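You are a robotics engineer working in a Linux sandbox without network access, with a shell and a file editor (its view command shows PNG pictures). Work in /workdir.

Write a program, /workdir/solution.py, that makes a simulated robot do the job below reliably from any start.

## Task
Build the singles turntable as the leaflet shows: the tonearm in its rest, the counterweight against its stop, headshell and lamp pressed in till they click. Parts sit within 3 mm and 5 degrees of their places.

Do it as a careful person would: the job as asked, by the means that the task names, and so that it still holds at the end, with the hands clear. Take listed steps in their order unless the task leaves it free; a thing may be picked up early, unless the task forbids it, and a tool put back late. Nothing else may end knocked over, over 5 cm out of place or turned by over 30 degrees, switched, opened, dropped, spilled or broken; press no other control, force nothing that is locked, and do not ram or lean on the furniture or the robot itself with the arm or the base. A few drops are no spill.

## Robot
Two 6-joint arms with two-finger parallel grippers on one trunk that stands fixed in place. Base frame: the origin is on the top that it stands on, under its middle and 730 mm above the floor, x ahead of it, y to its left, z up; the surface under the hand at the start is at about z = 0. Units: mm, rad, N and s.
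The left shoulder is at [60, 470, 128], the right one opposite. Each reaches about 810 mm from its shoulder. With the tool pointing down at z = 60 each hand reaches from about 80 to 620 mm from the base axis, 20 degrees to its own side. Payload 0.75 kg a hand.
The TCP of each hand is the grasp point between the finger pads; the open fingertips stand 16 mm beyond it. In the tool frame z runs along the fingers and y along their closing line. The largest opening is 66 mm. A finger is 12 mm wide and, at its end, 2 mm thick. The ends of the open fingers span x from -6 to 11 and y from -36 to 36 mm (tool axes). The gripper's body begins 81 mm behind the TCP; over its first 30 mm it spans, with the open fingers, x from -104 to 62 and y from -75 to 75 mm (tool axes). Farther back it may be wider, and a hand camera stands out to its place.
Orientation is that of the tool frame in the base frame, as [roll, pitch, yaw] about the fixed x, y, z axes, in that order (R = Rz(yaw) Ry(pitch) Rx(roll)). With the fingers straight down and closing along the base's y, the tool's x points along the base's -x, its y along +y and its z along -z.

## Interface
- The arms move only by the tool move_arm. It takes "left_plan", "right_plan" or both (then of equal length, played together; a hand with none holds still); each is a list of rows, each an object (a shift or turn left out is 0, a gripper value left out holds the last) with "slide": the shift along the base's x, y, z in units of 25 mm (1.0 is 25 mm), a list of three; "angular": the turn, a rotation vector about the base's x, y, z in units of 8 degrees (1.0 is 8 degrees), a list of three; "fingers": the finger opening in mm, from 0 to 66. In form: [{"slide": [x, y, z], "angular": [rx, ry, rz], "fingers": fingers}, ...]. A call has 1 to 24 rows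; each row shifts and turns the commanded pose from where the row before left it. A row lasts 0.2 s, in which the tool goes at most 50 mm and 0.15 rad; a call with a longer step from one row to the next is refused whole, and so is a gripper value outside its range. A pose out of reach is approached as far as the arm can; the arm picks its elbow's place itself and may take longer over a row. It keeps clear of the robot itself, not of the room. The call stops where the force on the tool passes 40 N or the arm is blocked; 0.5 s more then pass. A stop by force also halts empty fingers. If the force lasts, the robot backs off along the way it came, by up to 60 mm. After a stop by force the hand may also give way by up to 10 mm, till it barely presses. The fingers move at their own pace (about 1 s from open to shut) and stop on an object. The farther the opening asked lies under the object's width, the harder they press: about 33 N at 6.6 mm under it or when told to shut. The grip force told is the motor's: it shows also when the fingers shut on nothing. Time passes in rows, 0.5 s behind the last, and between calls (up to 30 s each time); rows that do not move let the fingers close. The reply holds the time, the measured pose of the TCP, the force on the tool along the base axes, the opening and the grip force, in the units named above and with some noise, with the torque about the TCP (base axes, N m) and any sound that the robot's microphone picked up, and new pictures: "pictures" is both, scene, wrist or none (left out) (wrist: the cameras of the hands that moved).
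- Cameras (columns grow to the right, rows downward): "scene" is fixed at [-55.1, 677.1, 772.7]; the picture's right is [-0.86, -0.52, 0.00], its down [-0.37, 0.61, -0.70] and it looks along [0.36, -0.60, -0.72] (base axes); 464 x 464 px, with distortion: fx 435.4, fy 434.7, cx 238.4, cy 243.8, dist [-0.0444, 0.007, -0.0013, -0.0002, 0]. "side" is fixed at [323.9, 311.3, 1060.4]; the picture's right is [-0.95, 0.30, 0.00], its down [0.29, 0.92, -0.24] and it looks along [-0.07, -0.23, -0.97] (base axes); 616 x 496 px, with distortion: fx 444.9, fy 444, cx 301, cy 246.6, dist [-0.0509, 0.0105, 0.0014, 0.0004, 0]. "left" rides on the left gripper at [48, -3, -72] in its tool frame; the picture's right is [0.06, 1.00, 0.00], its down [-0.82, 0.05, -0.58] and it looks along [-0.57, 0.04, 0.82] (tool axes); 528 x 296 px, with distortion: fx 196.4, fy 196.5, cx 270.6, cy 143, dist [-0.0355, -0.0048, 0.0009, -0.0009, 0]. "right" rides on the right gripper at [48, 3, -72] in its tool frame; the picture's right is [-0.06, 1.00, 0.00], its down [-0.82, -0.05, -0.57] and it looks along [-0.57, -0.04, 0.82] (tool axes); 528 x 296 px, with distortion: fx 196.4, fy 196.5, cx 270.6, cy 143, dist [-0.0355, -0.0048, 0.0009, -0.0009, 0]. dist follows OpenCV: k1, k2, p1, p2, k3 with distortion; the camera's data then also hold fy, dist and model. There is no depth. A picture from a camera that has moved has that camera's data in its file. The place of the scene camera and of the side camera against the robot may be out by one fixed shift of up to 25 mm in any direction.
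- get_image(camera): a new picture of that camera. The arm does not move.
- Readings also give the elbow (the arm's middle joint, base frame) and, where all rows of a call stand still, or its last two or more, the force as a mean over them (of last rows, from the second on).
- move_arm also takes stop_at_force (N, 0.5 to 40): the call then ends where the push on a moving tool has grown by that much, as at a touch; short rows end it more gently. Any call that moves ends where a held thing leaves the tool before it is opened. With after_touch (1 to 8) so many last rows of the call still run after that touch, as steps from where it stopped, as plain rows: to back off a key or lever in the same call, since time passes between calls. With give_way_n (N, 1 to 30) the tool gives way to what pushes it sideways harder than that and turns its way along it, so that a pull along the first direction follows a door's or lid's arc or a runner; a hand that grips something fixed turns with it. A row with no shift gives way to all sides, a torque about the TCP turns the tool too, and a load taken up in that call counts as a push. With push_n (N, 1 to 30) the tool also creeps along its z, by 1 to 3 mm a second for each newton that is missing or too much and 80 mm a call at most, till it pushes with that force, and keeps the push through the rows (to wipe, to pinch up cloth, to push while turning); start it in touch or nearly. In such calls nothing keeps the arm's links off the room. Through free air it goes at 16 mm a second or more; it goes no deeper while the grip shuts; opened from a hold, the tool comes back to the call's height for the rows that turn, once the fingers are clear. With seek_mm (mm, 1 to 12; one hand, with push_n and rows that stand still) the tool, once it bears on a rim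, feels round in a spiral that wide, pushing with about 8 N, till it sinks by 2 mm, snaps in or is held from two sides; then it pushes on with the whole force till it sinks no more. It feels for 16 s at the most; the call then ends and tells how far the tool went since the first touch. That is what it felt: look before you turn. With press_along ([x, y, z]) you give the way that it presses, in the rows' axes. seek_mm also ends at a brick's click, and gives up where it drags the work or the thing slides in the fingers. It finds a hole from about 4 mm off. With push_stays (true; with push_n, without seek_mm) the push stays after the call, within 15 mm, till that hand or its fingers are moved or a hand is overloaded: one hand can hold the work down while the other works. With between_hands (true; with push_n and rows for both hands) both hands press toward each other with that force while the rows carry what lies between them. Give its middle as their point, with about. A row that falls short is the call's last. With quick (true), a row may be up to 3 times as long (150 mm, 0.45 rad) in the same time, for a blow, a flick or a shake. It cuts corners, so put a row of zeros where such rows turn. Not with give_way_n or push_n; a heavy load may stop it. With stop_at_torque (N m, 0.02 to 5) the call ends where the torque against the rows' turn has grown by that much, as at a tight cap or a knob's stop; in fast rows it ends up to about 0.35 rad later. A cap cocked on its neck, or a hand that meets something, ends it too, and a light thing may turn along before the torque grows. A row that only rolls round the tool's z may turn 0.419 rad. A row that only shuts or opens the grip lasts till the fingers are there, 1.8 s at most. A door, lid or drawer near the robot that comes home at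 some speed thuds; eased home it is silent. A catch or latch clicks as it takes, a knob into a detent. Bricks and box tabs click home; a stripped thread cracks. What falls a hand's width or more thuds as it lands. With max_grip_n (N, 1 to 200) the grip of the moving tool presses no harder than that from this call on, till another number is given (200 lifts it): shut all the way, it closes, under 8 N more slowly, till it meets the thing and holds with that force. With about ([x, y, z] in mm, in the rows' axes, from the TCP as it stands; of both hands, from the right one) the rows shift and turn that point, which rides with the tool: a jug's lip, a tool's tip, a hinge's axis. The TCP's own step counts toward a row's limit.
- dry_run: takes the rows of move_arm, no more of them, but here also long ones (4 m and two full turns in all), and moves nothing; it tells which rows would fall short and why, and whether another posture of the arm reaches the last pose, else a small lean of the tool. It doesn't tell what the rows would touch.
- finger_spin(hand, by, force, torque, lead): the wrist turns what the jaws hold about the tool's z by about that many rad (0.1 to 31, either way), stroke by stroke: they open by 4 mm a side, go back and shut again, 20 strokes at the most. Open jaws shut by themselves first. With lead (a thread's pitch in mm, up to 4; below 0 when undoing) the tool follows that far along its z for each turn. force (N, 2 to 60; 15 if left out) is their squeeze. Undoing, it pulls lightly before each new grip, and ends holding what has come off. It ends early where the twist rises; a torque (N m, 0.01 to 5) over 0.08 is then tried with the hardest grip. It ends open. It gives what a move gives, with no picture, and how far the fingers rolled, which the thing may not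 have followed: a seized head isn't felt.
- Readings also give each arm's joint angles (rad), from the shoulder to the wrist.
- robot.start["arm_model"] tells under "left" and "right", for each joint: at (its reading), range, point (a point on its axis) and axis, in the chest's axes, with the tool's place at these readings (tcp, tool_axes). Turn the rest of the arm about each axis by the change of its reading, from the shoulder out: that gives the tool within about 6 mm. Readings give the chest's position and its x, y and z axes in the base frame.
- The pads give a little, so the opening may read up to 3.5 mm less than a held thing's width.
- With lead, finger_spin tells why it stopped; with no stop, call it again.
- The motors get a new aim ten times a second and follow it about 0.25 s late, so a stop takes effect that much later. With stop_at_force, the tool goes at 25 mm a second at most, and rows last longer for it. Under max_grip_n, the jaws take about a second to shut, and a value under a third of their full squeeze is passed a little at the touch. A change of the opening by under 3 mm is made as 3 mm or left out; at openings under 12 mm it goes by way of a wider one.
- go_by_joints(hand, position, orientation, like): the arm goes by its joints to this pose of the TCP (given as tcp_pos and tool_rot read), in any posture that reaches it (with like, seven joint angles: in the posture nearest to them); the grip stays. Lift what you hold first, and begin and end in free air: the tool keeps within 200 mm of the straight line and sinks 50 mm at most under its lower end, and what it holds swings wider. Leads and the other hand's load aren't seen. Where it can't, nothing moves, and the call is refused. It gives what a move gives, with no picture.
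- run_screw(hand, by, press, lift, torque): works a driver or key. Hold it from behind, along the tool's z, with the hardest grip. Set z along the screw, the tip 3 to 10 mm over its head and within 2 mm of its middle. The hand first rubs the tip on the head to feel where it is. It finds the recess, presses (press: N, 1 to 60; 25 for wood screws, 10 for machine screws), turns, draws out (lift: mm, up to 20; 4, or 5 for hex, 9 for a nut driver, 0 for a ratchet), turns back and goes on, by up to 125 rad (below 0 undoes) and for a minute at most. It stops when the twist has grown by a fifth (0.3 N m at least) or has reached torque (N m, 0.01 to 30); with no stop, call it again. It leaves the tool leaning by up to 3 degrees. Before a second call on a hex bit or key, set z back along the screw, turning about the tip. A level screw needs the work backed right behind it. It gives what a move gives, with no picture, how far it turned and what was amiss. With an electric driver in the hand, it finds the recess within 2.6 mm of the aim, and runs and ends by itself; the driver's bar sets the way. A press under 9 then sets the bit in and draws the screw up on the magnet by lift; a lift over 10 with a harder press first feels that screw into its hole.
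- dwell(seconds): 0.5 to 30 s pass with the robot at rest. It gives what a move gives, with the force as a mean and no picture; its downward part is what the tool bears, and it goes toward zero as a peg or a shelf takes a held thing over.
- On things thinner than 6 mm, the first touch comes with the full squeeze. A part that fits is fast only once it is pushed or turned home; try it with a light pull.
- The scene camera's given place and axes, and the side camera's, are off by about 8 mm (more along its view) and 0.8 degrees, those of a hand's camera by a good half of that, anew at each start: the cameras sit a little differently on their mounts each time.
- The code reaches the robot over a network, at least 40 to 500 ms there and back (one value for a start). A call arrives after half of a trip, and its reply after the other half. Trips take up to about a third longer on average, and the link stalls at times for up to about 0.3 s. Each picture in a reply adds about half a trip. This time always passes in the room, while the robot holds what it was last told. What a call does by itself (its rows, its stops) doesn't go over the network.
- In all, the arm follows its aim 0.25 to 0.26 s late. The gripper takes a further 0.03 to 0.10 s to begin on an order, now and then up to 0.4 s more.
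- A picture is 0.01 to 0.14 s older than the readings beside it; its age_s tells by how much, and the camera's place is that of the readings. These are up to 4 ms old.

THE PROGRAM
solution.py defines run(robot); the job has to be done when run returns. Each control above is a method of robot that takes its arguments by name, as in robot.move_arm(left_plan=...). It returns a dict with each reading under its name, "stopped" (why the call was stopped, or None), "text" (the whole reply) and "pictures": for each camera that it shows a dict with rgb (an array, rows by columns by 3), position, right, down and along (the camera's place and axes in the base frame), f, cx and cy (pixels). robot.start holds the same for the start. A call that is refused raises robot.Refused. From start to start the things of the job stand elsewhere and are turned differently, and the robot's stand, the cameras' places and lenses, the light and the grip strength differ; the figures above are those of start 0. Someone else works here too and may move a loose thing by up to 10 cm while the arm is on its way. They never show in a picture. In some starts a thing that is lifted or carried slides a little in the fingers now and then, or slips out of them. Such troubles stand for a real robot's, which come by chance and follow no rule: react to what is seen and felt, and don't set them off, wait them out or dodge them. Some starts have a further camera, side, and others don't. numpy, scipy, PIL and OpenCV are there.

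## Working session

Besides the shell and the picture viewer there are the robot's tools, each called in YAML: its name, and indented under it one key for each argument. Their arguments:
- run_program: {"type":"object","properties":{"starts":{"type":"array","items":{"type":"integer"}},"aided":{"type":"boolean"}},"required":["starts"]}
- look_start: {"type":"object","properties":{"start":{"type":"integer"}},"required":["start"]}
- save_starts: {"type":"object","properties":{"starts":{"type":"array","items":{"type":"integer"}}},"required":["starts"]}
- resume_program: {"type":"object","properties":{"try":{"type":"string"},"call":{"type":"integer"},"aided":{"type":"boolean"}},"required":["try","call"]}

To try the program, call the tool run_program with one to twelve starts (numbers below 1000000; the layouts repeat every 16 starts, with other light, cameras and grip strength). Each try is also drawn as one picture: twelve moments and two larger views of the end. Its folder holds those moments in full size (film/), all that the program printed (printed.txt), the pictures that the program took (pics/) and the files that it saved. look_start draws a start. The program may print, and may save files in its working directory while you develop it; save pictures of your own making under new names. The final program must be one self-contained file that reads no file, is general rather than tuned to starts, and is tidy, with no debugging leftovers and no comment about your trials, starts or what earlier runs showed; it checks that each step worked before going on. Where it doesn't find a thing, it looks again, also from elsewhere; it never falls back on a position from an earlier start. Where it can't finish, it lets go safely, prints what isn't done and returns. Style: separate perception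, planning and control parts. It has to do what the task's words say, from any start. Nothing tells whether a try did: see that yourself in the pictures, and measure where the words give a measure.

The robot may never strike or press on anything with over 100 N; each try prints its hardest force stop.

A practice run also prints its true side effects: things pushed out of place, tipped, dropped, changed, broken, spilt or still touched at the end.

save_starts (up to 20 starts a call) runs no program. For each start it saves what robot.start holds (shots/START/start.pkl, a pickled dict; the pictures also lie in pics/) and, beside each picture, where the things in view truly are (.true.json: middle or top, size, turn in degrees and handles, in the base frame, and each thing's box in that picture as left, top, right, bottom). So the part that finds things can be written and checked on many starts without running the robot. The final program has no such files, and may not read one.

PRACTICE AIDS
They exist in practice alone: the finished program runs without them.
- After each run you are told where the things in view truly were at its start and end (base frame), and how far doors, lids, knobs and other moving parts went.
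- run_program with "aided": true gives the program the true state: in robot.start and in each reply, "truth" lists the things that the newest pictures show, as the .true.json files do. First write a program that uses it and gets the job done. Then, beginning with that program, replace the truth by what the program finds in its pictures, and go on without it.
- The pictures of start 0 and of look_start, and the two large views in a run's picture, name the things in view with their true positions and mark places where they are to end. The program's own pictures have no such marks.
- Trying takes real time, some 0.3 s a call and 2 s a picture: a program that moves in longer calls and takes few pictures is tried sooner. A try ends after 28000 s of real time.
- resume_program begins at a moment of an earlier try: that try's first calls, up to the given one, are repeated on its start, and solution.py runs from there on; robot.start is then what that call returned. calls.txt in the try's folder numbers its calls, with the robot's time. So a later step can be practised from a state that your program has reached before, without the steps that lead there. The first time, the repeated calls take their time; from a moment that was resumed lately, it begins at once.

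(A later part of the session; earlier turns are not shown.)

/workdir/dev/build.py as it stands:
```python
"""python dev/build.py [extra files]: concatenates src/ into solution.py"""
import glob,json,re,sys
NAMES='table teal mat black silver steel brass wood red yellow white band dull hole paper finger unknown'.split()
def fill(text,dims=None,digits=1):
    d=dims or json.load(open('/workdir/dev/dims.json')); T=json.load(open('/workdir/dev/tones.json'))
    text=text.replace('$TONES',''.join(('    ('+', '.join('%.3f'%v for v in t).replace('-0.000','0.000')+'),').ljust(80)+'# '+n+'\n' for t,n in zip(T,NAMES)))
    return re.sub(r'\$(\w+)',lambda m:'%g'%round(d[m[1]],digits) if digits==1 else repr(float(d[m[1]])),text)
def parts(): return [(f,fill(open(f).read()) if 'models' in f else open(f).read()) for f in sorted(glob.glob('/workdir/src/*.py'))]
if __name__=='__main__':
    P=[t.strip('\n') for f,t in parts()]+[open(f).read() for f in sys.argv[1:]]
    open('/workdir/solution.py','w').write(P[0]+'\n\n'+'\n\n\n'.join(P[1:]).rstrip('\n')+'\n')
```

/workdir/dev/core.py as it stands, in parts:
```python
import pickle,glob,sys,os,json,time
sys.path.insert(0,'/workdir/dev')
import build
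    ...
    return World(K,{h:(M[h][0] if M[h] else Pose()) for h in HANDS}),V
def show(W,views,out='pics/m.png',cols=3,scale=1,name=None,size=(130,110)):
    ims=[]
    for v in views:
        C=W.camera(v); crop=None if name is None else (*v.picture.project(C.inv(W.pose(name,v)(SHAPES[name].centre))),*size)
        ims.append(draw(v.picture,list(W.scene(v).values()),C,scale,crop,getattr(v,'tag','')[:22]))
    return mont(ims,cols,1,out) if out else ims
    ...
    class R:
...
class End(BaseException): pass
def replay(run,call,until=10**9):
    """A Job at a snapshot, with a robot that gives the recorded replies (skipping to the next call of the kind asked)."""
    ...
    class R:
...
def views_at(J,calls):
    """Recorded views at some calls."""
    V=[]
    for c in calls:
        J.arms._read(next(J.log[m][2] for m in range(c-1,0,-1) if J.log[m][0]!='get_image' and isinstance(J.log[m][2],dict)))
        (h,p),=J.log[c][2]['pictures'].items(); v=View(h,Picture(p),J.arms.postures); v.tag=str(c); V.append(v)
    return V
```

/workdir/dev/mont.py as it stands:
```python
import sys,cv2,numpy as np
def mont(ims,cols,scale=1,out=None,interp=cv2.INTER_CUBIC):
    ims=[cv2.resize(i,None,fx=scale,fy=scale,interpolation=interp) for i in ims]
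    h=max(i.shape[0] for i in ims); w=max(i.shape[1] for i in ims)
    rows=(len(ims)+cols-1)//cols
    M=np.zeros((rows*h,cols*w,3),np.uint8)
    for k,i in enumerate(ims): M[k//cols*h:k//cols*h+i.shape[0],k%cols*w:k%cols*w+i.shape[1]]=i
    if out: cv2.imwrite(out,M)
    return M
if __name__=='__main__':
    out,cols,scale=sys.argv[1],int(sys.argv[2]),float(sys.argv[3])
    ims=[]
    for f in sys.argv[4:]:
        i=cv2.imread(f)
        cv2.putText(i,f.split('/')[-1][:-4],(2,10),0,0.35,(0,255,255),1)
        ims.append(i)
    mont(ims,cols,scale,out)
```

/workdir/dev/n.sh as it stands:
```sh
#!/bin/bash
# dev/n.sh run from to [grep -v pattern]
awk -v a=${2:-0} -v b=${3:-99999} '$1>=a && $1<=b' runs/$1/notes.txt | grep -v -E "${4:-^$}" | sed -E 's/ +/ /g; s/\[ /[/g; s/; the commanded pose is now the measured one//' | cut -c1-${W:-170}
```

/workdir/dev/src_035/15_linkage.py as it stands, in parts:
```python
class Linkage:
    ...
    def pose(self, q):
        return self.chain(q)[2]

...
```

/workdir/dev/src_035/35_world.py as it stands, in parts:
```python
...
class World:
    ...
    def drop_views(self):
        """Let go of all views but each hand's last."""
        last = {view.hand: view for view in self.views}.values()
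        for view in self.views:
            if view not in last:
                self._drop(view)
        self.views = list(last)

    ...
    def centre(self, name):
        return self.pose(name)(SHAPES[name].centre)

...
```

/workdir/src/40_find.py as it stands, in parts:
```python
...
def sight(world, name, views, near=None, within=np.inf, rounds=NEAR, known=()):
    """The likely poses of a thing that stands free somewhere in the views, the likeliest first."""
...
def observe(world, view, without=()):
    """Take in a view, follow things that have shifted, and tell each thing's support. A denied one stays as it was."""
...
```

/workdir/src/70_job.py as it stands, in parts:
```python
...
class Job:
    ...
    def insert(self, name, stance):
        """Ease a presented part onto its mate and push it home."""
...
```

run_program:
  starts: [208,211,213,220,222,224,227,229,236,238,200,216]
  aided: true

```text
start 208: the program ran to its end; ended at 870 s after 368 calls; force stops 0; side effects: none; picture: runs/037_start208/film.png
truly, at the start (base frame, mm): spoked platter middle [340.0, 432.0, 12.0], turned 85.0 degrees; spindle hub middle [498.0, -243.0, 39.0], turned -92.0 degrees; tonearm middle [376.0, -308.0, 45.0], turned -78.0 degrees; centre adapter middle [159.0, -10.0, 8.0], turned 97.0 degrees; counterweight middle [413.0, -229.0, 32.0], turned -78.0 degrees; headshell middle [274.0, -258.0, 35.0], turned -78.0 degrees; stylus lamp middle [320.0, -232.0, 24.0], turned 74.0 degrees; turntable plinth middle [325.0, 100.0, 54.0], turned -90.0 degrees; parts board middle [343.0, -238.0, 31.0], turned -78.0 degrees; turntable leaflet middle [599.0, 160.0, 133.0], turned -96.0 degrees
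truly, at the end (base frame, mm): spoked platter middle [329.0, 140.0, 66.0], turned 45.0 degrees; spindle hub middle [330.0, 140.0, 61.0], turned -33.0 degrees; tonearm middle [357.0, -5.0, 91.0], turned -90.0 degrees; centre adapter middle [330.0, 141.0, 86.0], turned 92.0 degrees; counterweight middle [426.0, -5.0, 101.0], turned -90.0 degrees; headshell middle [253.0, -5.0, 97.0], turned -90.0 degrees; stylus lamp middle [228.0, 65.0, 71.0], turned -71.0 degrees; parts board middle [343.0, -238.0, 31.0], turned -78.0 degrees; turntable plinth middle [325.0, 100.0, 54.0], turned -90.0 degrees
Trouble: the platter has slipped out of the fingers.
Trouble: the platter is no longer where it was.
Trouble: the weight has slipped out of the fingers.
The turntable is built.

start 211: the program ran to its end; ended at 681 s after 302 calls; force stops 0; side effects: none; picture: runs/037_start211/film.png
truly, at the start (base frame, mm): spoked platter middle [247.0, 395.0, 12.0], turned -104.0 degrees; spindle hub middle [495.0, 38.0, 39.0], turned -77.0 degrees; tonearm middle [333.0, -307.0, 45.0], turned -86.0 degrees; centre adapter middle [482.0, -122.0, 8.0], turned -91.0 degrees; counterweight middle [381.0, -234.0, 32.0], turned -86.0 degrees; headshell middle [240.0, -243.0, 35.0], turned -86.0 degrees; stylus lamp middle [270.0, -79.0, 8.0], turned -171.0 degrees; turntable plinth middle [325.0, 100.0, 54.0], turned -90.0 degrees; parts board middle [311.0, -233.0, 31.0], turned -86.0 degrees; turntable leaflet middle [664.0, 54.0, 133.0], turned -92.0 degrees
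truly, at the end (base frame, mm): spoked platter middle [330.0, 141.0, 66.0], turned -135.0 degrees; spindle hub middle [330.0, 140.0, 61.0], turned -94.0 degrees; tonearm middle [357.0, -5.0, 91.0], turned -90.0 degrees; centre adapter middle [330.0, 140.0, 86.0], turned -88.0 degrees; counterweight middle [426.0, -5.0, 101.0], turned -90.0 degrees; headshell middle [253.0, -6.0, 97.0], turned -90.0 degrees; stylus lamp middle [228.0, 65.0, 71.0], turned 28.0 degrees; parts board middle [311.0, -233.0, 31.0], turned -86.0 degrees; turntable plinth middle [325.0, 100.0, 54.0], turned -90.0 degrees
The turntable is built.

start 213: the program ran to its end; ended at 786 s after 355 calls; force stops 0; side effects: none; picture: runs/037_start213/film.png
truly, at the start (base frame, mm): spoked platter middle [289.0, 458.0, 12.0], turned -6.0 degrees; spindle hub middle [164.0, -204.0, 39.0], turned -75.0 degrees; tonearm middle [428.0, -312.0, 45.0], turned -79.0 degrees; centre adapter middle [282.0, -331.0, 18.0], turned -10.0 degrees; counterweight middle [466.0, -234.0, 32.0], turned -79.0 degrees; headshell middle [327.0, -259.0, 35.0], turned -79.0 degrees; stylus lamp middle [352.0, -196.0, 24.0], turned 23.0 degrees; parts board middle [397.0, -241.0, 31.0], turned -79.0 degrees; turntable plinth middle [325.0, 100.0, 54.0], turned -90.0 degrees; turntable leaflet middle [605.0, 133.0, 133.0], turned -95.0 degrees
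truly, at the end (base frame, mm): spoked platter middle [329.0, 140.0, 66.0], turned -44.0 degrees; spindle hub middle [330.0, 140.0, 61.0], turned 165.0 degrees; tonearm middle [356.0, -6.0, 91.0], turned -90.0 degrees; centre adapter middle [330.0, 140.0, 86.0], turned -104.0 degrees; counterweight middle [425.0, -5.0, 101.0], turned -90.0 degrees; headshell middle [252.0, -6.0, 97.0], turned -90.0 degrees; stylus lamp middle [227.0, 65.0, 71.0], turned -145.0 degrees; parts board middle [396.0, -241.0, 31.0], turned -79.0 degrees; turntable plinth middle [325.0, 100.0, 54.0], turned -90.0 degrees
Trouble: the weight does not seem to sit right.
The turntable is built.

start 220: the program ran to its end; ended at 733 s after 303 calls; force stops 0; side effects: none; picture: runs/037_start220/film.png
truly, at the start (base frame, mm): spoked platter middle [355.0, 379.0, 12.0], turned -16.0 degrees; spindle hub middle [403.0, -351.0, 39.0], turned 94.0 degrees; tonearm middle [386.0, -263.0, 45.0], turned -85.0 degrees; centre adapter middle [207.0, -106.0, 8.0], turned -178.0 degrees; counterweight middle [432.0, -190.0, 32.0], turned -85.0 degrees; headshell middle [291.0, -202.0, 35.0], turned -85.0 degrees; stylus lamp middle [330.0, -124.0, 23.0], turned -34.0 degrees; turntable plinth middle [325.0, 100.0, 54.0], turned -90.0 degrees; parts board middle [362.0, -190.0, 31.0], turned -85.0 degrees; turntable leaflet middle [609.0, 170.0, 133.0], turned -93.0 degrees
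truly, at the end (base frame, mm): spoked platter middle [330.0, 140.0, 66.0], turned -60.0 degrees; spindle hub middle [330.0, 140.0, 61.0], turned 138.0 degrees; tonearm middle [357.0, -5.0, 91.0], turned -90.0 degrees; centre adapter middle [330.0, 140.0, 86.0], turned 168.0 degrees; counterweight middle [426.0, -5.0, 101.0], turned -90.0 degrees; headshell middle [253.0, -4.0, 97.0], turned -90.0 degrees; stylus lamp middle [228.0, 65.0, 71.0], turned -127.0 degrees; parts board middle [363.0, -191.0, 31.0], turned -85.0 degrees; turntable plinth middle [325.0, 100.0, 54.0], turned -90.0 degrees
The turntable is built.

start 222: the program ran to its end; ended at 872 s after 372 calls; force stops 0; side effects: none; picture: runs/037_start222/film.png
truly, at the start (base frame, mm): spoked platter middle [339.0, 394.0, 12.0], turned -47.0 degrees; spindle hub middle [510.0, -81.0, 25.0], turned 108.0 degrees; tonearm middle [428.0, -276.0, 45.0], turned -70.0 degrees; centre adapter middle [401.0, -343.0, 8.0], turned 102.0 degrees; counterweight middle [454.0, -193.0, 32.0], turned -70.0 degrees; headshell middle [321.0, -240.0, 35.0], turned -70.0 degrees; stylus lamp middle [358.0, -125.0, 24.0], turned -46.0 degrees; parts board middle [387.0, -211.0, 31.0], turned -70.0 degrees; turntable plinth middle [325.0, 100.0, 54.0], turned -90.0 degrees; turntable leaflet middle [670.0, 113.0, 133.0], turned -89.0 degrees
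truly, at the end (base frame, mm): spoked platter middle [330.0, 140.0, 66.0], turned -44.0 degrees; spindle hub middle [330.0, 140.0, 61.0], turned -128.0 degrees; tonearm middle [357.0, -5.0, 91.0], turned -90.0 degrees; centre adapter middle [330.0, 140.0, 86.0], turned 87.0 degrees; counterweight middle [426.0, -5.0, 101.0], turned -90.0 degrees; headshell middle [253.0, -4.0, 97.0], turned -90.0 degrees; stylus lamp middle [228.0, 65.0, 71.0], turned 179.0 degrees; parts board middle [387.0, -211.0, 31.0], turned -70.0 degrees; turntable plinth middle [325.0, 100.0, 54.0], turned -90.0 degrees
The turntable is built.

start 224: the program ran to its end; ended at 673 s after 305 calls; force stops 0; side effects: none; picture: runs/037_start224/film.png
truly, at the start (base frame, mm): spoked platter middle [340.0, 432.0, 12.0], turned 85.0 degrees; spindle hub middle [498.0, -243.0, 39.0], turned -92.0 degrees; tonearm middle [376.0, -308.0, 45.0], turned -78.0 degrees; centre adapter middle [159.0, -10.0, 8.0], turned 97.0 degrees; counterweight middle [413.0, -229.0, 32.0], turned -78.0 degrees; headshell middle [274.0, -258.0, 35.0], turned -78.0 degrees; stylus lamp middle [320.0, -232.0, 24.0], turned 74.0 degrees; turntable plinth middle [325.0, 100.0, 54.0], turned -90.0 degrees; parts board middle [343.0, -238.0, 31.0], turned -78.0 degrees; turntable leaflet middle [599.0, 160.0, 133.0], turned -96.0 degrees
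truly, at the end (base frame, mm): spoked platter middle [329.0, 140.0, 66.0], turned 45.0 degrees; spindle hub middle [330.0, 140.0, 61.0], turned -134.0 degrees; tonearm middle [357.0, -5.0, 91.0], turned -90.0 degrees; centre adapter middle [330.0, 140.0, 86.0], turned 82.0 degrees; counterweight middle [426.0, -5.0, 101.0], turned -90.0 degrees; headshell middle [253.0, -4.0, 97.0], turned -90.0 degrees; stylus lamp middle [228.0, 65.0, 71.0], turned -70.0 degrees; parts board middle [343.0, -238.0, 31.0], turned -78.0 degrees; turntable plinth middle [325.0, 100.0, 54.0], turned -90.0 degrees
The turntable is built.

start 227: the program ran to its end; ended at 1468 s after 615 calls; force stops 0; side effects: none; picture: runs/037_start227/film.png
truly, at the start (base frame, mm): spoked platter middle [247.0, 395.0, 12.0], turned -104.0 degrees; spindle hub middle [495.0, 38.0, 39.0], turned -77.0 degrees; tonearm middle [333.0, -307.0, 45.0], turned -86.0 degrees; centre adapter middle [482.0, -122.0, 8.0], turned -91.0 degrees; counterweight middle [381.0, -234.0, 32.0], turned -86.0 degrees; headshell middle [240.0, -243.0, 35.0], turned -86.0 degrees; stylus lamp middle [270.0, -79.0, 8.0], turned -171.0 degrees; turntable plinth middle [325.0, 100.0, 54.0], turned -90.0 degrees; parts board middle [311.0, -233.0, 31.0], turned -86.0 degrees; turntable leaflet middle [664.0, 54.0, 133.0], turned -92.0 degrees
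truly, at the end (base frame, mm): spoked platter middle [330.0, 141.0, 66.0], turned -150.0 degrees; spindle hub middle [330.0, 140.0, 61.0], turned -93.0 degrees; tonearm middle [358.0, -5.0, 91.0], turned -90.0 degrees; centre adapter middle [330.0, 140.0, 86.0], turned -75.0 degrees; counterweight middle [426.0, -5.0, 101.0], turned -90.0 degrees; headshell middle [254.0, -4.0, 97.0], turned -90.0 degrees; stylus lamp middle [228.0, 65.0, 71.0], turned -62.0 degrees; parts board middle [311.0, -233.0, 31.0], turned -86.0 degrees; turntable plinth middle [325.0, 100.0, 54.0], turned -90.0 degrees
Trouble: the tonearm has not gone onto its seat.
Trouble: the tonearm does not seem to sit right.
Trouble: the fingers have not got hold of the tonearm.
Trouble: the fingers have not got hold of the tonearm.
Trouble: the fingers have not got hold of the tonearm.
Trouble: the tonearm does not seem to sit right.
Trouble: the tonearm has shifted in the fingers.
Trouble: the tonearm has shifted in the fingers.
Trouble: the tonearm does not seem to sit right.
The turntable is built.

start 229: the program ran to its end; ended at 741 s after 333 calls; force stops 0; side effects: none; picture: runs/037_start229/film.png
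truly, at the start (base frame, mm): spoked platter middle [289.0, 458.0, 12.0], turned -6.0 degrees; spindle hub middle [164.0, -204.0, 39.0], turned -75.0 degrees; tonearm middle [427.0, -312.0, 45.0], turned -79.0 degrees; centre adapter middle [282.0, -331.0, 18.0], turned -10.0 degrees; counterweight middle [466.0, -234.0, 32.0], turned -79.0 degrees; headshell middle [327.0, -260.0, 35.0], turned -79.0 degrees; stylus lamp middle [352.0, -197.0, 24.0], turned 23.0 degrees; turntable plinth middle [325.0, 100.0, 54.0], turned -90.0 degrees; parts board middle [396.0, -241.0, 31.0], turned -79.0 degrees; turntable leaflet middle [605.0, 133.0, 133.0], turned -95.0 degrees
truly, at the end (base frame, mm): spoked platter middle [330.0, 141.0, 66.0], turned -45.0 degrees; spindle hub middle [330.0, 140.0, 61.0], turned 161.0 degrees; tonearm middle [357.0, -5.0, 91.0], turned -90.0 degrees; centre adapter middle [330.0, 141.0, 86.0], turned -135.0 degrees; counterweight middle [426.0, -5.0, 101.0], turned -90.0 degrees; headshell middle [253.0, -4.0, 97.0], turned -90.0 degrees; stylus lamp middle [228.0, 65.0, 71.0], turned -145.0 degrees; parts board middle [396.0, -242.0, 31.0], turned -79.0 degrees; turntable plinth middle [325.0, 100.0, 54.0], turned -90.0 degrees
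Trouble: the weight has slipped out of the fingers.
The turntable is built.

start 236: the program ran to its end; ended at 806 s after 318 calls; force stops 0; side effects: none; picture: runs/037_start236/film.png
truly, at the start (base frame, mm): spoked platter middle [355.0, 379.0, 12.0], turned -16.0 degrees; spindle hub middle [403.0, -351.0, 39.0], turned 94.0 degrees; tonearm middle [386.0, -263.0, 45.0], turned -85.0 degrees; centre adapter middle [207.0, -106.0, 8.0], turned -177.0 degrees; counterweight middle [433.0, -190.0, 32.0], turned -85.0 degrees; headshell middle [291.0, -201.0, 35.0], turned -85.0 degrees; stylus lamp middle [330.0, -124.0, 23.0], turned -34.0 degrees; parts board middle [362.0, -190.0, 31.0], turned -85.0 degrees; turntable plinth middle [325.0, 100.0, 54.0], turned -90.0 degrees; turntable leaflet middle [609.0, 170.0, 133.0], turned -93.0 degrees
truly, at the end (base frame, mm): spoked platter middle [330.0, 140.0, 66.0], turned -59.0 degrees; spindle hub middle [330.0, 140.0, 61.0], turned -132.0 degrees; tonearm middle [358.0, -5.0, 91.0], turned -90.0 degrees; centre adapter middle [330.0, 140.0, 86.0], turned -178.0 degrees; counterweight middle [426.0, -5.0, 101.0], turned -90.0 degrees; headshell middle [253.0, -4.0, 97.0], turned -90.0 degrees; stylus lamp middle [228.0, 65.0, 71.0], turned -43.0 degrees; parts board middle [362.0, -190.0, 31.0], turned -85.0 degrees; turntable plinth middle [325.0, 100.0, 54.0], turned -90.0 degrees
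The turntable is built.

start 238: the program ran to its end; ended at 754 s after 319 calls; force stops 0; side effects: none; picture: runs/037_start238/film.png
truly, at the start (base frame, mm): spoked platter middle [339.0, 394.0, 12.0], turned -47.0 degrees; spindle hub middle [510.0, -81.0, 25.0], turned 108.0 degrees; tonearm middle [428.0, -276.0, 45.0], turned -70.0 degrees; centre adapter middle [401.0, -343.0, 8.0], turned 102.0 degrees; counterweight middle [454.0, -193.0, 32.0], turned -70.0 degrees; headshell middle [321.0, -240.0, 35.0], turned -70.0 degrees; stylus lamp middle [358.0, -125.0, 24.0], turned -46.0 degrees; turntable plinth middle [325.0, 100.0, 54.0], turned -90.0 degrees; parts board middle [387.0, -211.0, 31.0], turned -70.0 degrees; turntable leaflet middle [670.0, 113.0, 133.0], turned -89.0 degrees
truly, at the end (base frame, mm): spoked platter middle [331.0, 140.0, 66.0], turned -44.0 degrees; spindle hub middle [330.0, 140.0, 61.0], turned -124.0 degrees; tonearm middle [357.0, -5.0, 91.0], turned -90.0 degrees; centre adapter middle [330.0, 140.0, 86.0], turned 45.0 degrees; counterweight middle [426.0, -5.0, 101.0], turned -90.0 degrees; headshell middle [253.0, -4.0, 97.0], turned -90.0 degrees; stylus lamp middle [228.0, 65.0, 71.0], turned 179.0 degrees; parts board middle [387.0, -211.0, 31.0], turned -70.0 degrees; turntable plinth middle [325.0, 100.0, 54.0], turned -90.0 degrees
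The turntable is built.

start 200: the program ran to its end; ended at 832 s after 339 calls; force stops 0; side effects: none; picture: runs/037_start200/film.png
truly, at the start (base frame, mm): spoked platter middle [348.0, 411.0, 12.0], turned -10.0 degrees; spindle hub middle [168.0, -198.0, 39.0], turned -64.0 degrees; tonearm middle [410.0, -333.0, 45.0], turned -92.0 degrees; centre adapter middle [170.0, -12.0, 8.0], turned 4.0 degrees; counterweight middle [465.0, -266.0, 32.0], turned -92.0 degrees; headshell middle [323.0, -260.0, 35.0], turned -92.0 degrees; stylus lamp middle [361.0, -207.0, 24.0], turned -69.0 degrees; turntable plinth middle [325.0, 50.0, 54.0], turned -90.0 degrees; parts board middle [395.0, -258.0, 31.0], turned -92.0 degrees; turntable leaflet middle [655.0, -49.0, 133.0], turned -86.0 degrees
truly, at the end (base frame, mm): spoked platter middle [330.0, 91.0, 66.0], turned -45.0 degrees; spindle hub middle [330.0, 90.0, 61.0], turned 85.0 degrees; tonearm middle [358.0, -55.0, 91.0], turned -90.0 degrees; centre adapter middle [330.0, 90.0, 86.0], turned -27.0 degrees; counterweight middle [426.0, -55.0, 101.0], turned -90.0 degrees; headshell middle [253.0, -55.0, 97.0], turned -90.0 degrees; stylus lamp middle [228.0, 15.0, 71.0], turned -153.0 degrees; parts board middle [395.0, -258.0, 31.0], turned -92.0 degrees
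The turntable is built.

start 216: the program ran to its end; ended at 1312 s after 490 calls; force stops 0; side effects: none; picture: runs/037_start216/film.png
truly, at the start (base frame, mm): spoked platter middle [348.0, 411.0, 12.0], turned -10.0 degrees; spindle hub middle [168.0, -198.0, 39.0], turned -64.0 degrees; tonearm middle [410.0, -333.0, 45.0], turned -92.0 degrees; centre adapter middle [170.0, -12.0, 8.0], turned 4.0 degrees; counterweight middle [465.0, -266.0, 32.0], turned -92.0 degrees; headshell middle [323.0, -260.0, 35.0], turned -92.0 degrees; stylus lamp middle [361.0, -207.0, 24.0], turned -69.0 degrees; turntable plinth middle [325.0, 50.0, 54.0], turned -90.0 degrees; parts board middle [395.0, -258.0, 31.0], turned -92.0 degrees; turntable leaflet middle [655.0, -49.0, 133.0], turned -86.0 degrees
truly, at the end (base frame, mm): spoked platter middle [330.0, 91.0, 66.0], turned -45.0 degrees; spindle hub middle [330.0, 90.0, 61.0], turned 79.0 degrees; tonearm middle [357.0, -55.0, 91.0], turned -90.0 degrees; centre adapter middle [329.0, 90.0, 86.0], turned -28.0 degrees; counterweight middle [426.0, -55.0, 101.0], turned -90.0 degrees; headshell middle [253.0, -56.0, 97.0], turned -90.0 degrees; stylus lamp middle [228.0, 15.0, 71.0], turned -161.0 degrees; parts board middle [395.0, -258.0, 31.0], turned -92.0 degrees
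Trouble: the right hand does not come to rest where it should.
Trouble: the tonearm has shifted in the fingers.
The turntable is built.
```

```bash
cd /workdir && grep -n "fit \|UNABLE" runs/037_start227/notes.txt | cut -c1-140; cat dev/m.sh
```

```text
9:  24 fit hub (416s)
46:  55 fit platter (511s)
77:  86 fit adapter (591s)
109: 119 fit tonearm (694s)
154: 159   UNABLE insert tonearm : the tonearm has not gone onto its seat
156: 160 fit tonearm (894s)
186: 192   UNABLE release tonearm : the tonearm does not seem to sit right
187: 192 fit tonearm (1054s)
212: 215    UNABLE grasp tonearm : the fingers have not got hold of the tonearm
213: 215 fit tonearm (1170s)
236: 234    UNABLE grasp tonearm : the fingers have not got hold of the tonearm
237: 234 fit tonearm (1229s)
256: 255    UNABLE grasp tonearm : the fingers have not got hold of the tonearm
257: 255 fit tonearm (1269s)
327: 324   UNABLE release tonearm : the tonearm does not seem to sit right
328: 324 fit tonearm (1424s)
368: 364   UNABLE insert tonearm : the tonearm has shifted in the fingers
370: 365 fit tonearm (1483s)
390: 393   UNABLE insert tonearm : the tonearm has shifted in the fingers
392: 394 fit tonearm (1535s)
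418: 422  UNABLE fit tonearm : the tonearm does not seem to sit right
419: 422 fit tonearm (1584s)
463: 467 fit weight (1649s)
494: 497 fit headshell (1684s)
529: 528 fit lamp (1723s)
#!/bin/bash
# dev/m.sh run from to [keep-supports regex] [grep -v]: compact notes
dev/n.sh $1 $2 $3 "=track [a-z]+ *$|${5:-^$}" | cat >/dev/null
awk -v a=${2:-0} -v b=${3:-99999} '$1>=a && $1<=b' runs/$1/notes.txt | grep -v -E "=track [a-z]+ *$|${5:-^$}" | python -c "
import sys,re
keep='${4:-zzz}'
for l in sys.stdin:
    l=re.sub(r'\b(plin|boar|plat|tone|weig|hub|adap|leaf|head|lamp)(\d+)/\d+!? ?',lambda m:m[0] if re.search(keep,m[1]) or '!' in m[0] else '',l)
    l=re.sub(r' +',' ',l).replace('[ ','[').replace('true-est','t-e').replace(' tilt ',' t'); l=re.sub(r' \(\d+s\)| yaw \S+| [a-z]+ at ',' ',l)
    print(l.rstrip()[:${W:-170}])
"
```

```bash
cd /workdir && W=200 dev/m.sh 037_start227 119 256 "tone|plin"
```

```text
 119 =look right plin82/25
 119 =release adapter aside 0.3 short -0.5 t0.2
 119 =sits adapter True aside 0.3 short -0.5 t0.2 [330.9 138.9 87. ] t0.1 t-e [-0.9 1.1 -1. ] t0
 119 fit tonearm
 119 locate tonearm
 121 =look right
 123 =look right plin75/50
 123 =sight tonearm [m190 s0.59/278 o0.7] [m53 s0.54/172 o0.7] [m4 s0.39/155 o0.6] 7s
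 123 =locate tonearm [336.7 -309.6 66.1] t178.0 t-e [-3.7 2.6 -21.1] t90
 123 =sits tonearm False aside 306.9 short -46.8 t178.0 [336.7 -309.6 66.1] t178.0 t-e [-3.7 2.6 -21.1] t90
 123 take tonearm
 123 =choose_grip tonearm <right w25.8 d4 lean0 op44 c0.0> 65s
 123 grasp tonearm
 126 =look right tone48/97
 128 =look right tone49/122
 129 =home_in right 0.80
 130 =grasp tonearm [2.3 0. -19.3] gap 25.2
 132 =look right tone55/143 | held [0.9 -0. -20.7] ax [3. 0.1 57.2] gap 25.2 | [336.8 -309.1 112.4] t176.6 t-e [-3.8 2.1 -24.4] t90
 132 =take tonearm [336.8 -309.1 112.4] t176.6 t-e [-3.8 2.1 -24.4] t90
 132 hand_over tonearm
 135 =look right plin83/105 tone51/131 | held [0.9 -0.1 -21.2] ax [3.1 0.2 57.2] gap 25.2 | [355.5 19.9 231.3] t93.6 t-e [-3.5 25.1 -4.3] t27
 135 grasp tonearm
 139 =look left plin77/64 tone35/40
 141 =track tonearm 5s
 141 =look left plin66/66 tone35/59 7s
 143 =home_in left 1.09
 144 =grasp tonearm [-19.6 0. 37.1] gap 5.2
 147 =track tonearm [3.8 0.8 41.9]
 147 =look left tone55/35 | held [2.6 0.7 43.2] ax [-34.2 2.1 -45.9] gap 5.2 | [360.1 28.5 239.5] t116.7 t-e [-7.1 17.5 -12.5] t27
 147 =hand_over tonearm [360.1 28.5 239.5] t116.7 t-e [-7.1 17.5 -12.5] t27
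 147 =make_ready tonearm <left w8.4 d4 lean37 op26 c3.4> 51s
 147 present tonearm
 152 =look left plin77/57 tone54/87 | held [-1.1 0.3 45.4] ax [-30. 3.4 -48.7] gap 5.2 | [361. -5.8 127.4] t5.0 t-e [-3. -0.2 22.6] t114
 154 =look left plin74/70 tone45/88 | held [-1.1 0.3 45.3] ax [-30.3 3.2 -48.5] gap 5.2 | [358. -5.7 121.6] t0.6 t-e [-1. -0.3 22.4] t109
 156 =home_in left 0.54 6s
 156 =present tonearm aside 0.3 short 22.5 t0.1
 156 insert tonearm
 158 =press left 4N aside 0.5 short 8.4 t0.5 gap 5.2 6s
 159 =track tonearm [15.5 -0.9 40.5]
 159 =look left plin65/98 tone64/99 | held [15.7 -1.2 40.3] ax [-53.5 6.2 -19.6] gap 5.2 | [361.9 -7.5 114.8] t38.0 t-e [-3.9 0.5 10.2] t103
 159 UNABLE insert tonearm : the tonearm has not gone onto its seat
 160 =withdraw tonearm aside 21.0 short 32.7 t38.2
 160 fit tonearm
 160 locate plinth
 166 =track tonearm [-22.1 -1.3 38.4] 9s
 166 =look right tone62/48 10s
 169 =look right
 169 =sight plinth [m1480 s0.81/220 o1.4] [m1480 s0.81/220 o1.4] [m1478 s0.81/219 o1.4] 13s
 169 =locate plinth [326.1 99.4 53.3] t0.0 t-e [-1.1 0.6 0.7] t0
 169 =make_ready tonearm <left w8.4 d4 lean20 op26 c2.2>
 169 present tonearm
 174 =track tonearm [-12.3 -4. 44.5] 11s
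 174 =look left tone60/87 plin73/83 | held [-12.6 -3.8 44.2] ax [-27.6 5.7 -49.9] gap 5.2 | [360.3 -5.3 128.1] t9.9 t-e [-4.3 -0.7 20.9] t91  13s
 174 look_across tonearm
 177 =track tonearm [-16.4 -3.4 36.4] 12s
 177 =look right tone56/108 plin74/91 14s
 179 =look_across tonearm [356.8 -5.9 127.9] t1.7 t-e [-0.8 -1.1 20.1] t91
 181 =track tonearm 10s
 181 =look left tone55/83 plin73/82 | held [-15.4 -3.6 36.3] ax [-21.3 4. -53.1] gap 5.2 | [358.2 -6. 124.4] t3.9 t-e [-1.2 1. 17.6] t90  12s
 183 =track tonearm 12s
 183 =look left tone56/82 plin75/87 | held [-15.4 -3.6 36.3] ax [-21.8 3.8 -52.8] gap 5.2 | [359.3 -5.1 119.6] t0.8 t-e [-2.3 1.1 17.4] t93  13s
 184 =home_in left 0.52
 184 =present tonearm aside 0.4 short 22.4 t0.4
 184 insert tonearm
 186 =press left 4N aside 0.7 short 1.9 t1.2 gap 5.2
 187 =track tonearm 13s
 187 =look left tone55/75 plin74/84 | held [-14.8 -3.5 36.5] ax [-23.6 3.6 -52.1] gap 5.2 | [358.3 -5.2 95. ] t1.6 t-e [-2.3 1.2 17. ] t92  15s
 188 =push left 7N off [-2.6 0.7 -0.1] [-0.4 0.3 0.1] F[-5.2, 13.2, -0.7] aside 3.6 short 2.1 t2.3 5s
 189 =insert tonearm aside 3.6 short 2.1 t2.3
 189 release tonearm
 192 =look left plin63/71 tone19/89!
 192 UNABLE release tonearm : the tonearm does not seem to sit right
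 192 fit tonearm
 192 locate plinth
 196 =look left tone37/82
 199 =look left tone42/48
 199 =sight plinth [m869 s0.67/181 o0.9] [m868 s0.67/181 o0.9] [m482 s0.37/189 o0.5] 15s
 199 =locate plinth [326.8 98.4 53.3] t0.0 t-e [-1.8 1.6 0.7] t0
 199 locate tonearm
 201 =look left plin69/130
 204 =look left plin61/92
 204 =sight tonearm [m45 s0.58/243 o0.3] [m16 s0.39/235 o0.1] [m-14 s0.45/202 o-0.2] 9s
 204 =locate tonearm [357.8 -7.3 98.2] t101.8 t-e [-5.8 20.3 -1.2] t82
 204 =sits tonearm False aside 13.6 short 1.5 t101.8 [357.8 -7.3 98.2] t101.8 t-e [-5.8 20.3 -1.2] t82
 204 take tonearm
 204 =choose_grip tonearm <left w25.8 d4 lean15 op44 c3.2> 27s
 204 grasp tonearm
 208 =look left plin76/125 tone57/131 9s
 210 =look left plin73/138 tone50/122 7s
 212 =home_in left 1.71
 215 UNABLE grasp tonearm : the fingers have not got hold of the tonearm
 215 fit tonearm
 215 locate plinth
 218 =look left tone49/49
 220 =look left tone64/54
 220 =sight plinth [m1081 s0.74/130 o1.1] [m1081 s0.74/130 o1.1] [m1080 s0.74/131 o1.1] 8s
 220 =locate plinth [327.2 98.9 53.3] t0.0 t-e [-2.2 1.1 0.7] t0
 220 locate tonearm
 222 =look left plin80/105
 225 =look left plin70/87
 225 =sight tonearm [m45 s0.58/232 o0.3] [m5 s0.37/194 o0.1] [m-0 s0.38/210 o0.0]
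 225 =locate tonearm [357.7 -6.7 97.6] t103.0 t-e [-6.7 19.7 -1.6] t81
 225 =sits tonearm False aside 13.1 short 1.3 t103.0 [357.7 -6.7 97.6] t103.0 t-e [-6.7 19.7 -1.6] t81
 225 take tonearm
 225 =choose_grip tonearm <left w25.8 d4 lean16 op44 c3.3> 6s
 225 grasp tonearm
 228 =look left plin62/85 tone58/156
 230 =look left plin54/102 tone55/208
 231 =home_in left 1.63
 234 UNABLE grasp tonearm : the fingers have not got hold of the tonearm
 234 fit tonearm
 234 locate plinth
 237 =look left tone61/78
 240 =look left tone63/53
 240 =sight plinth [m1010 s0.71/178 o1.1] [m1010 s0.71/178 o1.1] [m1010 s0.71/179 o1.1]
 240 =locate plinth [326.9 98.8 53.4] t0.0 t-e [-1.9 1.2 0.6] t0
 240 locate tonearm
 242 =look left plin78/108
 245 =look left plin70/91
 245 =sight tonearm [m114 s0.57/231 o0.5] [m57 s0.60/240 o0.3] [m16 s0.44/205 o0.1]
 245 =locate tonearm [356.3 12.9 90.8] t86.1 t-e [-4.3 0.1 3.2] t80
 245 =sits tonearm False aside 43.2 short 0.7 t86.1 [356.3 12.9 90.8] t86.1 t-e [-4.3 0.1 3.2] t80
 245 take tonearm
 245 =choose_grip tonearm <left w25.8 d4 lean19 op44 c4.9>
 245 grasp tonearm
 248 =look left plin72/91 tone65/133
 250 =look left plin72/108 tone64/135
 252 =home_in left 0.58
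 255 UNABLE grasp tonearm : the fingers have not got hold of the tonearm
 255 fit tonearm
 255 locate plinth
```

```bash
cd /workdir && export OMP_NUM_THREADS=1 OPENBLAS_NUM_THREADS=1 && W=200 dev/m.sh 037_start227 0 118 "tone|boar" | grep -i "tone\|boar\|sight" | head -30; cat > dev/x1.py <<'E'
import sys; sys.path.insert(0,'/workdir/dev')
from core import *
J,_=replay('037_start227',119); W=J.world
print(W.pose('tonearm').t,W.pose('tonearm').R, W.pose('board').t)
V=views_at(J,[121,123]); W.drop_views()
for v in V: print({k:(round(s.share,2),round(s.count)) for k,s in observe(W,v,['tonearm']).items() if s.count>5})
found=sight(W,'tonearm',V,W.centre('tonearm'),140)
for f in found: print(round(f.merit),round(f.support.share,2),round(f.support.count),round(f.odds),round(f.pixels),f.world.pose('tonearm').t,f.world.pose('tonearm').R[:,2])
ims=[cv2.resize(v.picture.smooth[:,:,::-1].astype(np.uint8),None,fx=1.5,fy=1.5) for v in V]
ims+=show(W,V,None,scale=1.5)+show(found[0].world,V,None,scale=1.5)
mont(ims,2,1,'pics/m.png')
E
python dev/x1.py
```

```text
 24 =sight plinth [m5569 s0.74/1248 o2.9] [m5568 s0.74/1248 o2.9] [m4523 s0.51/1220 o2.5] 66s
 24 =sight board [m2758 s0.74/404 o2.8] [m2758 s0.74/404 o2.8] [m2054 s0.61/397 o2.1] 53s
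 24 =sight leaflet [m693 s0.74/46 o0.6] [m692 s0.74/46 o0.6] [m692 s0.74/46 o0.6] 55s
 24 =sight platter [m173 s0.82/337 o0.2] [m172 s0.81/340 o0.2] [m161 s0.81/330 o0.2] 53s
 24 =sight hub [m165 s0.78/171 o2.2] [m165 s0.78/171 o2.2] [m164 s0.77/173 o2.2] 45s
 24 =sight adapter [m59 s0.68/78 o2.0] [m59 s0.63/92 o2.0] [m57 s0.62/88 o2.0] 41s
 24 =sight lamp [m54 s0.68/152 o0.9] [m31 s0.67/148 o1.0] [m14 s0.55/151 o0.7] 40s
 27 =look left boar41/22
 30 =track tonearm [376.4 -307.1 21.2]
 30 =look left boar62/29 tone55/34
 30 =sight hub [m458 s0.80/193 o2.7] [m458 s0.80/193 o2.7] [m458 s0.80/193 o2.7] 11s
 32 =look left boar58/27
 40 =look left boar61/26 | held [16.1 0.7 40. ] ax [-20.8 -1.1 -53.4] gap 48.0 | [496.9 37.5 81. ] t1.7 t-e [-2.9 -0.5 0. ] t1
 42 =look left boar80/18 | held [15.7 0.4 40.3] ax [-20. -0.7 -53.7] gap 48.0 | [332.3 140.5 108.5] t0.9 t-e [-2.3 0.5 -0.5] t1
 44 =look left boar79/21 | held [15.5 0.6 40.4] ax [-19.6 -0.9 -53.8] gap 48.0 | [332. 140.6 96.8] t0.3 t-e [-2. 0.4 -0.8] t0
 50 =look left boar78/15 | held [15.7 0.7 40.3] ax [-19.7 -1.1 -53.8] gap 48.0 | [331.5 139.8 68.9] t0.6 t-e [-1.5 0.2 -0.9] t0
 55 =look left boar74/26 tone45/20 6s
 60 =sight platter [m729 s0.84/758 o0.8] [m729 s0.84/758 o0.8] [m728 s0.84/757 o0.8] 14s
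 71 =look left boar83/16 | held [1.6 0. 30.5] ax [0.1 -0.1 -57.3] gap 39.6 | [331. 143.2 116.3] t0.7 t-e [-2. -0.2 -0.3] t1
 73 =look left boar83/17 | held [1.5 0. 30.5] ax [0. -0.1 -57.3] gap 39.6 | [332.5 138. 110.8] t0.7 t-e [-2.5 0. -0.8] t0
 81 =look left boar79/13 | held [1.1 0.1 31.1] ax [-0.5 -0.4 -57.3] gap 39.6 | [332.3 139.1 65.9] t0.2 t-e [-2.3 0.9 0.1] t0
 86 =look left boar74/34 tone63/17
 89 =look right boar74/70 tone43/10
 91 =sight adapter [m286 s0.77/109 o2.9] [m285 s0.76/109 o2.9] [m285 s0.76/109 o2.9]
 94 =look right boar85/17
 96 =look right boar81/16
[ 375.43 -306.15   20.37] [[ 0.99 -0.17 -0.01]
 [ 0.16  0.96 -0.21]
 [ 0.04  0.21  0.98]] [ 314.2  -235.47   -0.04]
{'board': (np.float64(0.8), 105), 'weight': (np.float64(0.76), 50), 'headshell': (np.float64(0.72), 64), 'right finger 0': (np.float64(0.83), 82), 'right finger 1': (np.float64(0.86), 87)}
{'plinth': (np.float64(0.75), 50), 'board': (np.float64(0.77), 120), 'weight': (np.float64(0.81), 42), 'headshell': (np.float64(0.76), 64), 'leaflet': (np.float64(0.8), 12), 'platter': (np.float64(0.8), 8), 'right finger 0': (np.float64(0.84), 82), 'right finger 1': (np.float64(0.84), 86)}
213 0.74 263 8218 9359 [ 374.86 -306.59   25.95] [0.   0.01 1.  ]
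207 0.72 258 8186 9372 [ 374.86 -306.5    26.03] [0. 0. 1.]
189 0.59 279 6894 10064 [ 375.06 -307.79   85.01] [-0.    0.05 -1.  ]
50 0.52 173 3480 4770 [ 374.31 -306.95   25.47] [0.01 0.02 1.  ]
29 0.41 90 2342 3110 [ 373.05 -304.11   68.74] [ 0.74 -0.3  -0.6 ]
1 0.38 158 2178 4079 [ 381.88 -307.5    24.51] [ 0.04 -0.03  1.  ]
-105 0.25 220 -5813 8239 [ 377.77 -305.42   23.48] [-0.06 -0.06  1.  ]
```

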